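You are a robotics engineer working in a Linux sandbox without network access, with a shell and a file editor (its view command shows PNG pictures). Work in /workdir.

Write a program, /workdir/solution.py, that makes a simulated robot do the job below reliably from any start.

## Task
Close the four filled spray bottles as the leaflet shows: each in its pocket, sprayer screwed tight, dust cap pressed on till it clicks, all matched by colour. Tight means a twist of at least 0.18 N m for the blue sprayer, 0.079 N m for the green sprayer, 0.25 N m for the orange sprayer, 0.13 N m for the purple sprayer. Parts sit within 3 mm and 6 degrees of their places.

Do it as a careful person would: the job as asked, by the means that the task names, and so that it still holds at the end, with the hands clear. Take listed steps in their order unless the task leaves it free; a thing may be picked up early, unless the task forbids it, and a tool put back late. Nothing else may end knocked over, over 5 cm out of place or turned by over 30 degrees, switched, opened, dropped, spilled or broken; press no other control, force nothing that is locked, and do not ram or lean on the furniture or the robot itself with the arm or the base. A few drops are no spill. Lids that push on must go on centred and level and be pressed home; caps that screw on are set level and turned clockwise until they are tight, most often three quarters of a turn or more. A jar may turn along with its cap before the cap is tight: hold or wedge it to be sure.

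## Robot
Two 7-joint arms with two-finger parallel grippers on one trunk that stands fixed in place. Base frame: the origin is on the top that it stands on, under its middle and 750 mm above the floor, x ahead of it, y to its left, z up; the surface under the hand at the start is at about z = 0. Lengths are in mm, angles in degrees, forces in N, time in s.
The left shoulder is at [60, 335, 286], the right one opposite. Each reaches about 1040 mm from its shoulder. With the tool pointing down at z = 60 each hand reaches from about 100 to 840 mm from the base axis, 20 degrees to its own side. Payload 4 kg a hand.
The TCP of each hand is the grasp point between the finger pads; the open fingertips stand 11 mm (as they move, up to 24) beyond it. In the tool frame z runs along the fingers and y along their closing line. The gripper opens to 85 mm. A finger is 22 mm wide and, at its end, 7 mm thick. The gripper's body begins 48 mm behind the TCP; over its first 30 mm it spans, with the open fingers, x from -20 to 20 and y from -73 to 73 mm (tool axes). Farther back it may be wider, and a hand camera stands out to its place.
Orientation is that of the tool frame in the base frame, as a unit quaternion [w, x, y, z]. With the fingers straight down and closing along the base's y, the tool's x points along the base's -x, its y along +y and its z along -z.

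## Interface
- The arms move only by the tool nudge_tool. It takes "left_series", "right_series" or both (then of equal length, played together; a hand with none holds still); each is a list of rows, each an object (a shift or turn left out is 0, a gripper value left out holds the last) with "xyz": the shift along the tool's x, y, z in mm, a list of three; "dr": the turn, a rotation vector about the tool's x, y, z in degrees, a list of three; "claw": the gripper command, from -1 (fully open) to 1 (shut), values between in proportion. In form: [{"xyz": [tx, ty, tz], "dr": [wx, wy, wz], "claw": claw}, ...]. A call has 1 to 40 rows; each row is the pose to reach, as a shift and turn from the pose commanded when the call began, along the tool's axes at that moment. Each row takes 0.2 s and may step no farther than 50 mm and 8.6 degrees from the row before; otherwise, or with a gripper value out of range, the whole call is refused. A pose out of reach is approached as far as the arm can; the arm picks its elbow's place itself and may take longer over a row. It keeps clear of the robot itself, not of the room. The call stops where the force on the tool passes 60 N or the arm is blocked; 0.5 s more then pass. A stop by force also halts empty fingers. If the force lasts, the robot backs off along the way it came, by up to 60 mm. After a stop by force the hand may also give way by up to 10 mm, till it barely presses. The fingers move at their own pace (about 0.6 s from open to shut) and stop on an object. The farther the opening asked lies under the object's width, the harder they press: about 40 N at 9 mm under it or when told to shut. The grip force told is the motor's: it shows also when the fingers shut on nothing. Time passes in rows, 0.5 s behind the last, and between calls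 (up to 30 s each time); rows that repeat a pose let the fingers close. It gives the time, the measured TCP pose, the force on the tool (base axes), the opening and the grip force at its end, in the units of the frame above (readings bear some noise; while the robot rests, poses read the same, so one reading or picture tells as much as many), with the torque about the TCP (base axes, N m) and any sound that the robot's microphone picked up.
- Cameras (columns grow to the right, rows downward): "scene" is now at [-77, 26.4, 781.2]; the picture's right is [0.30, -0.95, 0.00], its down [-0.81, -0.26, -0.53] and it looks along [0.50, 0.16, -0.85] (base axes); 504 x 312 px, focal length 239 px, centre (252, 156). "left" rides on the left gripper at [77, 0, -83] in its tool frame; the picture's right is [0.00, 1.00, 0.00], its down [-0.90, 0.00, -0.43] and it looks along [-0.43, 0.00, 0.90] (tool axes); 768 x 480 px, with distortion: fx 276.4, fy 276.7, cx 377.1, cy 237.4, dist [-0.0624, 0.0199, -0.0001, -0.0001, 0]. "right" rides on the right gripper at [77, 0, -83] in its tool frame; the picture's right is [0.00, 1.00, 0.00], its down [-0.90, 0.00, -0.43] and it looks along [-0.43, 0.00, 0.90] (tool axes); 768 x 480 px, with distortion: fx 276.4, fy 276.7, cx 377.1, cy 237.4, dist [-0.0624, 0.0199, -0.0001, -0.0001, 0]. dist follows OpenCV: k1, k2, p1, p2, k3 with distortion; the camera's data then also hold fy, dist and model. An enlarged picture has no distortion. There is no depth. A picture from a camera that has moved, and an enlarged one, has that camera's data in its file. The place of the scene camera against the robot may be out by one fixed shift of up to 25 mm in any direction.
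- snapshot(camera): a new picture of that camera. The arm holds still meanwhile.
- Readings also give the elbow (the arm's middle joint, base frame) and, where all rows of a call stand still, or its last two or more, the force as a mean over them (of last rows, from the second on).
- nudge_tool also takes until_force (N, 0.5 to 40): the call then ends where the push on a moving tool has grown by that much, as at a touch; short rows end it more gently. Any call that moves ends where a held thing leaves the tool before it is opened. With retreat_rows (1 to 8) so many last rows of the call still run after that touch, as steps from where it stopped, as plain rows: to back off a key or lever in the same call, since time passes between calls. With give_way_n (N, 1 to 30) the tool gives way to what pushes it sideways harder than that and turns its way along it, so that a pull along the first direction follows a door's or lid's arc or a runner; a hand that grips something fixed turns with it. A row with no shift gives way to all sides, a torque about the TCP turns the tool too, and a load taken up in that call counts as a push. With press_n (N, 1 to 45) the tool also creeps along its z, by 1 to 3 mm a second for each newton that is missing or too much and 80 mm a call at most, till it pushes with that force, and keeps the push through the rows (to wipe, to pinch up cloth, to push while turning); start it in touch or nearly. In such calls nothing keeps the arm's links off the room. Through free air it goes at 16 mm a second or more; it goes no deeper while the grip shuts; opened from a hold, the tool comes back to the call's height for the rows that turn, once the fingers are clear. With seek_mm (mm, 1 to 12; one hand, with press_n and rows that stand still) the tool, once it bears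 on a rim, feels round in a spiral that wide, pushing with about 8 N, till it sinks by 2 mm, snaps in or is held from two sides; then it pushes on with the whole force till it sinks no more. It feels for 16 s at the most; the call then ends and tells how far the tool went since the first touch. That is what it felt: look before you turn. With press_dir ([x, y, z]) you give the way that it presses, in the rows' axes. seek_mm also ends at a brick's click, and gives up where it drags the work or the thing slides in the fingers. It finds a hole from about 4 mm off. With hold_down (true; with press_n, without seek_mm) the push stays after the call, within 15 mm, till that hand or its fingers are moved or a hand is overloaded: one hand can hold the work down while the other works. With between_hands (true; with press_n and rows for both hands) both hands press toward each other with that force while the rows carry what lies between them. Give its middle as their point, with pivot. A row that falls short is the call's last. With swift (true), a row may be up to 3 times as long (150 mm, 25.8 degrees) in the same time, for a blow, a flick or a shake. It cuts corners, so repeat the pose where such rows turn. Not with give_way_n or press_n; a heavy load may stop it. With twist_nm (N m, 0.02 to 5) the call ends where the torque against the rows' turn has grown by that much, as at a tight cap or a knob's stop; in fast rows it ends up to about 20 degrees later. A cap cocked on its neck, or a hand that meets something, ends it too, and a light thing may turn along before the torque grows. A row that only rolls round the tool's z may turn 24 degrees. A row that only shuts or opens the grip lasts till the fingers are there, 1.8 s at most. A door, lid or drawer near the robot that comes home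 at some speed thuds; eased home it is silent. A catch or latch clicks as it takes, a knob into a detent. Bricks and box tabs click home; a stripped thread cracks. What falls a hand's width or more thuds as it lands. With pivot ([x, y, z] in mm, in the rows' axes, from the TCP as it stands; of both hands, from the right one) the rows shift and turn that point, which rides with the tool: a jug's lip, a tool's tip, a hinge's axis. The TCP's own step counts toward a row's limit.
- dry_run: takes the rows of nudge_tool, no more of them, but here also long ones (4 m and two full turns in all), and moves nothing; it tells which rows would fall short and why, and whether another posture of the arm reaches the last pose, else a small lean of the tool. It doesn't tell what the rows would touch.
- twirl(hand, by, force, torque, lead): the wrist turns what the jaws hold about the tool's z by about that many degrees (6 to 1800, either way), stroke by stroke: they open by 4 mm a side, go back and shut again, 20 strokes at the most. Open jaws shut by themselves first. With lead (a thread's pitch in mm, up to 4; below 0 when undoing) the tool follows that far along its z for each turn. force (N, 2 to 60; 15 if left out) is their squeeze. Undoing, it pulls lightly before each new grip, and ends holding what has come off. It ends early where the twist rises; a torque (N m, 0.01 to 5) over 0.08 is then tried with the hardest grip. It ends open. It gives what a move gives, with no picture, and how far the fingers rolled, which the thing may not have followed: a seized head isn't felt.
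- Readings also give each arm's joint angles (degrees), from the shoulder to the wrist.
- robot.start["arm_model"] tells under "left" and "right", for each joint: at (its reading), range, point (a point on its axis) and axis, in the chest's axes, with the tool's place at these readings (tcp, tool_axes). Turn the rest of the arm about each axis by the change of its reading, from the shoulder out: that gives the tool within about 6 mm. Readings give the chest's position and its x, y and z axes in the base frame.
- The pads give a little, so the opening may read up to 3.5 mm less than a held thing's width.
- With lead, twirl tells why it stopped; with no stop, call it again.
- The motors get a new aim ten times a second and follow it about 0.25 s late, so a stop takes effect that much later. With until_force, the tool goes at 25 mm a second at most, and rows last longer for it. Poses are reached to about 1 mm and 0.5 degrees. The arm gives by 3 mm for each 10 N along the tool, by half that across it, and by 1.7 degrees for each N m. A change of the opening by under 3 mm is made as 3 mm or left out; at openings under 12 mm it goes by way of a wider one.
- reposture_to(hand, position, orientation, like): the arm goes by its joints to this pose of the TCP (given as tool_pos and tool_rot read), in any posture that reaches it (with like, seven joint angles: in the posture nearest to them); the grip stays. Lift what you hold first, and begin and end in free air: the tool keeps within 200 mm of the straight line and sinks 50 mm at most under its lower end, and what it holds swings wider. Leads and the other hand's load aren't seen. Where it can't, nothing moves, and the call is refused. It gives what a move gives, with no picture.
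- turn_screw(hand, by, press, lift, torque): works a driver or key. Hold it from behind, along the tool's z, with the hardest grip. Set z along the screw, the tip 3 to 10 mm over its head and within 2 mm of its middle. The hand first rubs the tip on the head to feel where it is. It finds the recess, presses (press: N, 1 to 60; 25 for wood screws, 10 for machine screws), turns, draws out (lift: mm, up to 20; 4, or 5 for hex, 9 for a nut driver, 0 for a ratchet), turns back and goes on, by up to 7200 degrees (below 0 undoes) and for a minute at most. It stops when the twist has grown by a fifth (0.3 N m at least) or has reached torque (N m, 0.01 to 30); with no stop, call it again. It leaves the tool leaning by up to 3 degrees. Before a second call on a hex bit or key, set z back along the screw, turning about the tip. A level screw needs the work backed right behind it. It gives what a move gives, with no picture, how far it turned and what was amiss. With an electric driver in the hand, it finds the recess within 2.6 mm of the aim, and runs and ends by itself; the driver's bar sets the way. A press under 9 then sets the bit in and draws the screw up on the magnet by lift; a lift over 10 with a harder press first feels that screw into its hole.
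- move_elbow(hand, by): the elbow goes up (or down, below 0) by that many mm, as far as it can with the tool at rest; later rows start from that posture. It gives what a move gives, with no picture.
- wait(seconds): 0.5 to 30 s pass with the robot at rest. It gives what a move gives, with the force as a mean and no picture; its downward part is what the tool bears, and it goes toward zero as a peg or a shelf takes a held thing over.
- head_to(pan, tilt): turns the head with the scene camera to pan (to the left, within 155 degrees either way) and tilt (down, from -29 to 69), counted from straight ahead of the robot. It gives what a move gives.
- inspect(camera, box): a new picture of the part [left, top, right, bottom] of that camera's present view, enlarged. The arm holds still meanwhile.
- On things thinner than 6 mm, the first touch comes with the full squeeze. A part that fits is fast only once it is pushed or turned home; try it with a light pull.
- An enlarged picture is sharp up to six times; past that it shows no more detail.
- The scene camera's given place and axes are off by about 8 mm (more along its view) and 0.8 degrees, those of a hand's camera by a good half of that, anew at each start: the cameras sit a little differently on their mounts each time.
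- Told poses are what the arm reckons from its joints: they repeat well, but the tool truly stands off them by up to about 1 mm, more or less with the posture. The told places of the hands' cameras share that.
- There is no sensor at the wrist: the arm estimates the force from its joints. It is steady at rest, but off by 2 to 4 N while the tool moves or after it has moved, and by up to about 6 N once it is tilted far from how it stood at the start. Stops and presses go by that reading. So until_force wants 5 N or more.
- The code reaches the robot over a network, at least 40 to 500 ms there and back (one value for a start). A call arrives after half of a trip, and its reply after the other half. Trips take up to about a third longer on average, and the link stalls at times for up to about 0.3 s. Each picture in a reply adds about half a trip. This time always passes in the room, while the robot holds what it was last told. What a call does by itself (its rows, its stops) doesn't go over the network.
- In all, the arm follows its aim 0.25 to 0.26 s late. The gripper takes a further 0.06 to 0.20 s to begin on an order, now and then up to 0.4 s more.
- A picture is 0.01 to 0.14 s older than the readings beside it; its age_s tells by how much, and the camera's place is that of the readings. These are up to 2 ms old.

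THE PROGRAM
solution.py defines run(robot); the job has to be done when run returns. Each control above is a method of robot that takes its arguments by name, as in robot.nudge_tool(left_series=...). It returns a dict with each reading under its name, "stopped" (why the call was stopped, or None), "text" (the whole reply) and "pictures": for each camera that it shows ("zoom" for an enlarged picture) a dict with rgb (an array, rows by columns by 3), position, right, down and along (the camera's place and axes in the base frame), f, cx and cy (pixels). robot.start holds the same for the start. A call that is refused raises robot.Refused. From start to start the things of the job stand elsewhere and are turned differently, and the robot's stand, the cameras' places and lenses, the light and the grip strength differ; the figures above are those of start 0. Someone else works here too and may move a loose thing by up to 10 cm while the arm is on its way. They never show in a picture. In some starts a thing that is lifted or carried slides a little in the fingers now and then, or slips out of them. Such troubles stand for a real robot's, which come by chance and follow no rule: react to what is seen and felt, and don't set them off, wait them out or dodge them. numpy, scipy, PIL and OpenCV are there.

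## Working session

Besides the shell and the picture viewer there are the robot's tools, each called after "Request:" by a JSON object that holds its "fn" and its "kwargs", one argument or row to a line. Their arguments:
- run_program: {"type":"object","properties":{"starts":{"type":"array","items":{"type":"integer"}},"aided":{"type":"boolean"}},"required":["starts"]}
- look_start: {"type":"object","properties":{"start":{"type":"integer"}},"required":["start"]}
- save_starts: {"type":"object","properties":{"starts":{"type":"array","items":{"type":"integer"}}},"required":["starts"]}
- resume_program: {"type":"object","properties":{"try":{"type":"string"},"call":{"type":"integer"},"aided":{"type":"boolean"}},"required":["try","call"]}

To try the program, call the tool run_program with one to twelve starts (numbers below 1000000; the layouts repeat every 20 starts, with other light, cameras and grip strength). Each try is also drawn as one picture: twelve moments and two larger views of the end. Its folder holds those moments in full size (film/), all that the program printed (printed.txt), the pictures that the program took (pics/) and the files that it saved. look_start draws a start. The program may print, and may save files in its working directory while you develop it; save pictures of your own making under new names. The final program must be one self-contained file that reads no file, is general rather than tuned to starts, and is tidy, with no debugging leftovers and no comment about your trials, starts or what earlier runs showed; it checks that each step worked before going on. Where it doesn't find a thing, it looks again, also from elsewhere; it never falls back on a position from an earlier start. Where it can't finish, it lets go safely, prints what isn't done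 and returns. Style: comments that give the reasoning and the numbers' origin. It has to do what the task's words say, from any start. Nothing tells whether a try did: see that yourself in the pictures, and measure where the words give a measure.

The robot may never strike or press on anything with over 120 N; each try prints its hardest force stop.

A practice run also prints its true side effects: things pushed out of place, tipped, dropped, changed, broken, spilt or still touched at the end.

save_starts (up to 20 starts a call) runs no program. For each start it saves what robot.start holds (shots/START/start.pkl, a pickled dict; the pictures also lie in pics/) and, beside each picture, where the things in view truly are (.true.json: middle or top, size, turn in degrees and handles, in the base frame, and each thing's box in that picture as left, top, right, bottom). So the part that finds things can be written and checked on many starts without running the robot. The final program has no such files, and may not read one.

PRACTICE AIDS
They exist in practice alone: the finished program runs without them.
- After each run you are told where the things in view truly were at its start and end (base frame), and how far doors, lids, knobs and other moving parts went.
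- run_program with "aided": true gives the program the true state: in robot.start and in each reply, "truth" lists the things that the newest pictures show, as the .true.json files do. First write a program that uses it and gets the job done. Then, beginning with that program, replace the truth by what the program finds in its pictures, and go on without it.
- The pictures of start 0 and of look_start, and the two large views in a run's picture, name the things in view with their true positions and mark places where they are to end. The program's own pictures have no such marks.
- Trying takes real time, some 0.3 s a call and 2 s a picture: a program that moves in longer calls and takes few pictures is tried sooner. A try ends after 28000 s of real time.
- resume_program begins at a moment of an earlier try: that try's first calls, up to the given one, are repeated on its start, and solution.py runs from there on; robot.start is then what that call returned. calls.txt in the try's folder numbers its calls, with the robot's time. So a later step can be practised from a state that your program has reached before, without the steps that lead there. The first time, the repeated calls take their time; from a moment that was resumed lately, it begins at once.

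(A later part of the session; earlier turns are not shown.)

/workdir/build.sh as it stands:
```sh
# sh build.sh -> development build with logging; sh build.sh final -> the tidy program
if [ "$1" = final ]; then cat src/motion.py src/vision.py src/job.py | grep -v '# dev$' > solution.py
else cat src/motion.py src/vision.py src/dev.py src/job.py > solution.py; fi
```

```bash
cd /workdir; sh build.sh final; wc -l solution.py; awk 'length>120' solution.py | wc -l; python3 mock.py 6 2>&1 | tail -12; sh build.sh final; grep -n "note(\|# dev\|truth\|TRUE" solution.py; cat src/vision.py
```

```text
1216 solution.py
0
All four bottles are closed.
seed 2 t 1091 calls 512 [8, 89, 102, 8, 89, 102, 8, 89, 102, 8, 89, 102]
Not done: the blue bottle into its pocket (it would not go in), nor the steps that follow on it.
Not done: the orange bottle into its pocket (it would not go in), nor the steps that follow on it.
Not done: the purple cap pressed on (the held thing left the tool), nor the steps that follow on it.
seed 3 t 2827 calls 1145 [4, 82, 82, 8, 89, 102, 4, 82, 82, 8, 89, 82]
All four bottles are closed.
seed 4 t 1045 calls 505 [8, 89, 102, 8, 89, 102, 8, 89, 102, 8, 89, 102]
Not done: the purple sprayer onto its bottle (the sprayer is not where it was), nor the steps that follow on it.
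Not done: the orange cap pressed on (it would not go in), nor the steps that follow on it.
Not done: the blue cap pressed on (it would not go in), nor the steps that follow on it.
seed 5 t 3272 calls 1390 [8, 89, 82, 8, 89, 102, 8, 89, 82, 8, 82, 82]


# -------------------------------------------------------------------------------------- seeing

HUE = {"blue": 217.0, "green": 146.0, "orange": 26.0, "purple": 262.0}  # of the paint, on the colour wheel
COLOURS = tuple(HUE)


class View:
    """A hand camera's picture. `mount` corrects the camera's told pose, `gain` its colour cast."""

    def __init__(self, picture, tool_rot, mount, gain):
        self.rgb = cv2.GaussianBlur((picture["rgb"] * gain).astype(np.float32), (0, 0), 0.6)
        # The told axes are rounded: take the nearest true rotation.
        u, _, vt = np.linalg.svd(np.array([picture["right"], picture["down"], picture["along"]]).T)
        self.told_eye, self.told_axes = np.array(picture["position"], float), u @ vt
        self.focal = np.array([picture["f"], picture.get("fy", picture["f"])])
        self.centre = np.array([picture["cx"], picture["cy"]])
        self.dist = np.array(picture.get("dist", np.zeros(5)), float)
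        self.tool_rot, self.tints = tool_rot, {}
        self.aim(mount)

    def aim(self, mount):
        """Apply a shift and a rotation vector, both in the tool's axes, to the told pose."""
        self.eye = self.told_eye + self.tool_rot @ mount[:3]
        self.axes = Rotation.from_rotvec(self.tool_rot @ mount[3:], degrees=True).as_matrix() @ self.told_axes

    def project(self, points):
        """Pixels of points, with OpenCV's model of distortion."""
        q = (points - self.eye) @ self.axes
        x = np.clip(q[..., :2] / np.maximum(q[..., 2:], 1e-3), -3.0, 3.0)
        k1, k2, p1, p2, k3 = self.dist
        r2 = (x * x).sum(-1, keepdims=True)
        skew = np.array([p2, p1])
        x = x * (1 + r2 * (k1 + r2 * (k2 + r2 * k3)) + 2 * (x @ skew)[..., None]) + r2 * skew
        return x * self.focal + self.centre

    def tint(self, colour):
        """How strongly each pixel shows a colour. It fades out 34 degrees off the hue, as blue and
        purple lie only 45 apart."""
        if colour not in self.tints:
            r, g, b = np.moveaxis(self.rgb, -1, 0)
            chroma = ((r - (g + b) / 2) + 0.866j * (g - b)) * np.exp(-1j * np.radians(HUE[colour]))
            self.tints[colour] = np.maximum(chroma.real - 1.5 * np.abs(chroma.imag), 0).astype(np.float32)
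        return self.tints[colour]

    def sample(self, colour, uv):
        return map_coordinates(self.tint(colour), [uv[..., 1], uv[..., 0]], order=1, cval=np.nan)


# A shape is a function of the eye's place relative to the foot. It gives the coloured outline seen
# from there: for each point its place, the way along the edge and a step out of the colour.

ROUND = np.radians(np.arange(0.0, 360.0, 10.0))


def spokes(turns):
    return np.stack([np.cos(turns), np.sin(turns), 0 * turns], -1)


def circle(r, z, turns, out, up=0.0):
    s = spokes(turns)
    return np.stack([r * s + z * UP, np.cross(UP, s), out * s + up * UP], 1)


def flanks(r, low, high, eye, out):
    """The two lines along which the sight grazes an upright drum."""
    graze = np.arccos(min(r / np.hypot(eye[0], eye[1]), 1.0))
    sides = spokes(np.arctan2(eye[1], eye[0]) + np.array([graze, -graze]))
    return np.array([[r * s + z * UP, UP, out * s] for s in sides for z in np.arange(low + 1.0, high, 2.0)])


def ring(eye):
    """The coloured ring round a pocket."""
    return np.vstack([circle(30.5, 0.0, ROUND, 3.0), circle(24.0, 0.0, ROUND, -3.0)])


def band(eye):
    """The near side of the coloured band on a bottle; the bottle itself is clear and shows no sure edge."""
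    near = np.arctan2(eye[1], eye[0]) + np.radians(np.linspace(-66, 66, 22))
    return np.vstack([circle(19.6, 56.0, near, 0.0, 4.5), circle(19.6, 46.0, near, 0.0, -4.5)])


def stack(*drums):
    """The shape of drums on one axis, each given by its radius, bottom and top."""
    def outline(eye):
        edge = np.vstack([part for r, low, high in drums for part in
                          (circle(r, low, ROUND, 2.2), circle(r, high, ROUND, 2.2), flanks(r, low, high, eye, 2.2))])
        # Keep the points just outside of which the line of sight misses every drum.
        ray = edge[:, 0] + 0.1 * edge[:, 2] - eye
        free = np.ones(len(edge), bool)
        for r, low, high in drums:
            ends = np.sort((np.array([low, high]) - eye[2]) / ray[:, 2:], axis=1)
            t = np.clip(-(ray[:, :2] @ eye[:2]) / (ray[:, :2] ** 2).sum(1), ends[:, 0], ends[:, 1])
            free &= np.linalg.norm(eye[:2] + t[:, None] * ray[:, :2], axis=1) > r
        return edge[free]
    return outline


def hem(r):
    """The near side of a drum's lower rim: it stays in sight between the fingers."""
    def outline(eye):
        return circle(r, 0.0, np.arctan2(eye[1], eye[0]) + np.radians(np.linspace(-60, 60, 24)), 0.0, -2.5)
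    return outline


SHAPE = {
    "bottle": band,
    "sprayer": stack((11.0, 0.0, 16.0), (8.25, 16.0, 22.5), (6.65, 22.5, 41.0)),  # collar, step, button
    "cap": stack((9.75, 0.0, 28.5)),
    "capped sprayer": stack((11.0, 0.0, 16.0), (9.4, 16.0, 43.3)),
}
HEM = {"bottle": band, "sprayer": hem(11.0), "cap": hem(9.75)}
RIVAL = {"sprayer": "cap", "cap": "sprayer", "capped sprayer": "sprayer"}  # same colour, similar outline
SURE = 0.6  # the share of an outline that has to be borne out; the rest may be hidden or in shade


def trace(view, shape, foot, rot):
    """An outline's points, their pixels, the outward normals there and the step out of the colour in pixels."""
    edge = shape((view.eye - foot) @ rot)
    point, along, outward = np.moveaxis(edge @ rot.T, 1, 0)
    uv = view.project(foot + point)
    normal = (view.project(foot + point + 0.01 * along) - uv)[:, ::-1] * (1, -1)
    normal /= np.linalg.norm(normal, axis=1, keepdims=True) + 1e-12
    margin = ((view.project(foot + point + outward) - uv) * normal).sum(1, keepdims=True)
    return edge[:, 0], uv, normal * np.sign(margin), np.maximum(np.abs(margin), 1.5)


def match(view, shape, colour, foot, shifts=np.zeros((1, 3)), rot=np.eye(3)):
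    """For each shift of the foot, how well the colour lies inside the outline and not outside (1 at best).
    The contrast is relative, so that the light does not matter; the floor of 25 keeps grain from counting."""
    points, _, normal, margin = (a[::2] for a in trace(view, shape, foot, rot))
    uv = view.project(points @ rot.T + (foot + shifts)[:, None])
    inner, outer = view.sample(colour, uv - margin * normal), view.sample(colour, uv + margin * normal)
    return np.nan_to_num(np.clip((inner - outer) / np.maximum(inner, 25.0), -0.8, 0.8) / 0.8).mean(1)


def search(view, shape, colour, around, radius, count=1):
    """The best (score, foot) pairs on the level of `around`. Within a 32 mm tile one outline serves
    all places, and tiles that show none of the colour are passed over."""
    places, corners = grid(15, 2), grid(15, 30)
    found = []
    for tile in around + 32.0 * grid(int(np.ceil((radius - 16) / 32)), 1):
        if span(tile, around) > radius + 20:
            continue
        box = view.project(tile + shape(view.eye - tile)[::5, 0] + corners[:, None]).reshape(-1, 2)
        (u0, v0), (u1, v1) = np.maximum([box.min(0), box.max(0)], 0).astype(int)
        if view.tint(colour)[v0:v1, u0:u1].max(initial=0) >= 15:
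            score = match(view, shape, colour, tile, places)
            found.append((float(score.max()), tile + places[score.argmax()]))
    best = []
    for score, foot in sorted(found, key=lambda f: -f[0]):
        if len(best) < count and all(span(foot, other) > 20 for _, other in best):
            best.append((score, foot))
    return best


class Edges:
    """Where the colour ends within `reach` mm of an outline, to a fraction of a pixel."""

    def __init__(self, view, shape, colour, foot, rot=np.eye(3), reach=2.0):
        points, uv, normal, _ = trace(view, shape, foot, rot)
        self.view, self.sought = view, len(points)
        self.px_per_mm = view.focal[0] / max(1.0, (foot + rot @ points.mean(0) - view.eye) @ view.axes[:, 2])
        # Sample across the edge in quarter pixels and take the centre of the steepest fall over two pixels.
        half = max(3.0, reach * self.px_per_mm) + 1.0
        steps = np.arange(-half, half + 0.01, 0.25)
        profile = view.sample(colour, uv[:, None] + steps[:, None] * normal[:, None])
        in_picture = np.isfinite(profile).all(1)
        fall = np.nan_to_num(profile[:, :-8]) - np.nan_to_num(profile[:, 8:])
        peak, strength = fall.argmax(1), fall.max(1)
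        near_peak = np.abs(np.arange(fall.shape[1]) - peak[:, None]) <= 8
        weight = np.maximum(fall - 0.5 * strength[:, None], 0) * near_peak
        offset = (weight * steps[4:-4]).sum(1) / (weight.sum(1) + 1e-9)
        good = in_picture & (strength > 5) & (peak > 0) & (peak < fall.shape[1] - 1)
        self.points, self.uv, self.normal = points[good], (uv + offset[:, None] * normal)[good], normal[good]

    def misfit(self, foot, rot=np.eye(3)):
        """By how many pixels the outline misses each edge when the thing has this pose."""
        return ((self.view.project(foot + self.points @ rot.T) - self.uv) * self.normal).sum(1)


def settle(misfit, unknowns):
    """The small change that fits edges best. Edges off by more than a pixel's blur hardly count."""
    return least_squares(lambda d: np.append(misfit(d), 0.1 * d), np.zeros(unknowns), loss="cauchy", f_scale=0.7).x


def refine(view, shape, colour, foot, free=np.eye(3)[:2]):
    """Fit the foot along two `free` directions. Also gives the share of the outline that lies on an edge."""
    for reach in (2.5, 1.5):
        edges = Edges(view, shape, colour, foot, reach=reach)
        if len(edges.points) < 10:
            return foot, 0.0
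        foot = foot + settle(lambda d: edges.misfit(foot + d @ free), 2) @ free
    return foot, (np.abs(edges.misfit(foot)) < max(1.0, 0.6 * edges.px_per_mm)).sum() / edges.sought


def judge(view, shape, colour, foot):
    """The refined foot, and how well edges and colour bear the shape out there (1 at best)."""
    foot, share = refine(view, shape, colour, foot)
    return foot, (share + match(view, shape, colour, foot)[0]) / 2


def find_leaning(views, colour, hole):
    """The foot, lean (a level vector, in degrees) and match of a sprayer that has its tube in a hole."""
    shape, shifts, guesses = SHAPE["sprayer"], grid(12, 2), []
    for tilt in range(0, 80, 10):
        for way in np.linspace(0.0, 360.0, 1 + tilt // 2, endpoint=False):
            # As it tips, it slides out of the hole and rides up on the rim of its collar.
            lean = tilt * toward(way)
            foot = hole + 0.35 * lean + 11.0 * np.sin(np.radians(tilt)) * UP
            score = sum(match(view, shape, colour, foot, shifts, tipping(lean)) for view in views)
            guesses.append((score.max(), np.append(foot + shifts[score.argmax()], lean[:2])))
    x = max(guesses, key=lambda guess: guess[0])[1]

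    def pose(x):
        return x[:3], tipping(at(x[3:], 0.0))

    for reach in (3.0, 2.0, 1.5):
        found = [Edges(view, shape, colour, *pose(x), reach) for view in views]
        x = x + settle(lambda d: np.concatenate([edges.misfit(*pose(x + d)) for edges in found]), 5)
    foot, rot = pose(x)
    return foot, at(x[3:], 0.0), np.mean([match(view, shape, colour, foot, rot=rot) for view in views])
```

View /workdir/runs/028_start119/film.png

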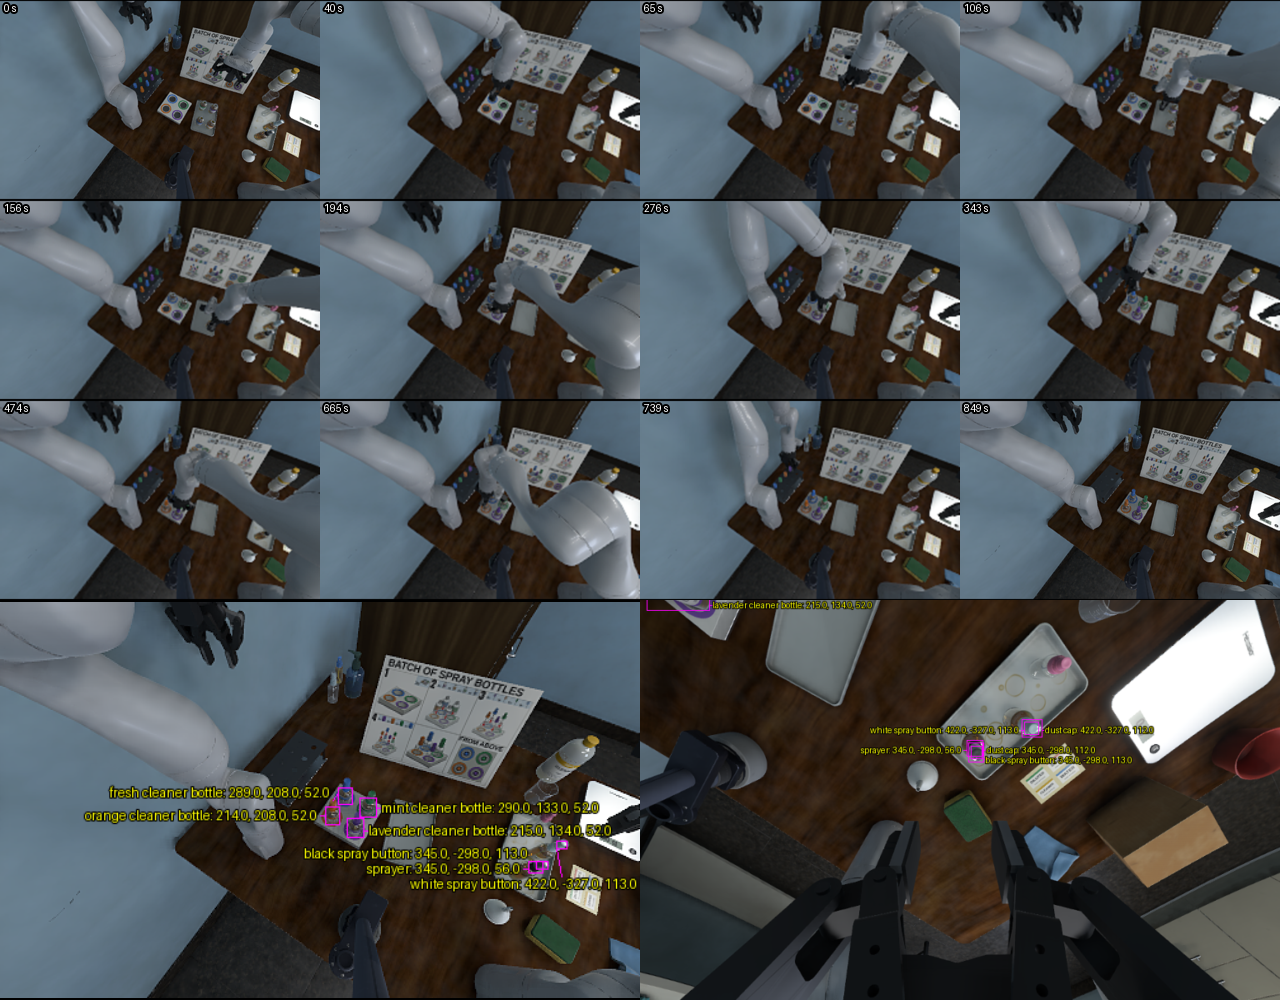

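```bash
cd /workdir; cp -r src old/src_035; sh build.sh final; cp solution.py old/final_035.py
```

```text
(no output)
```

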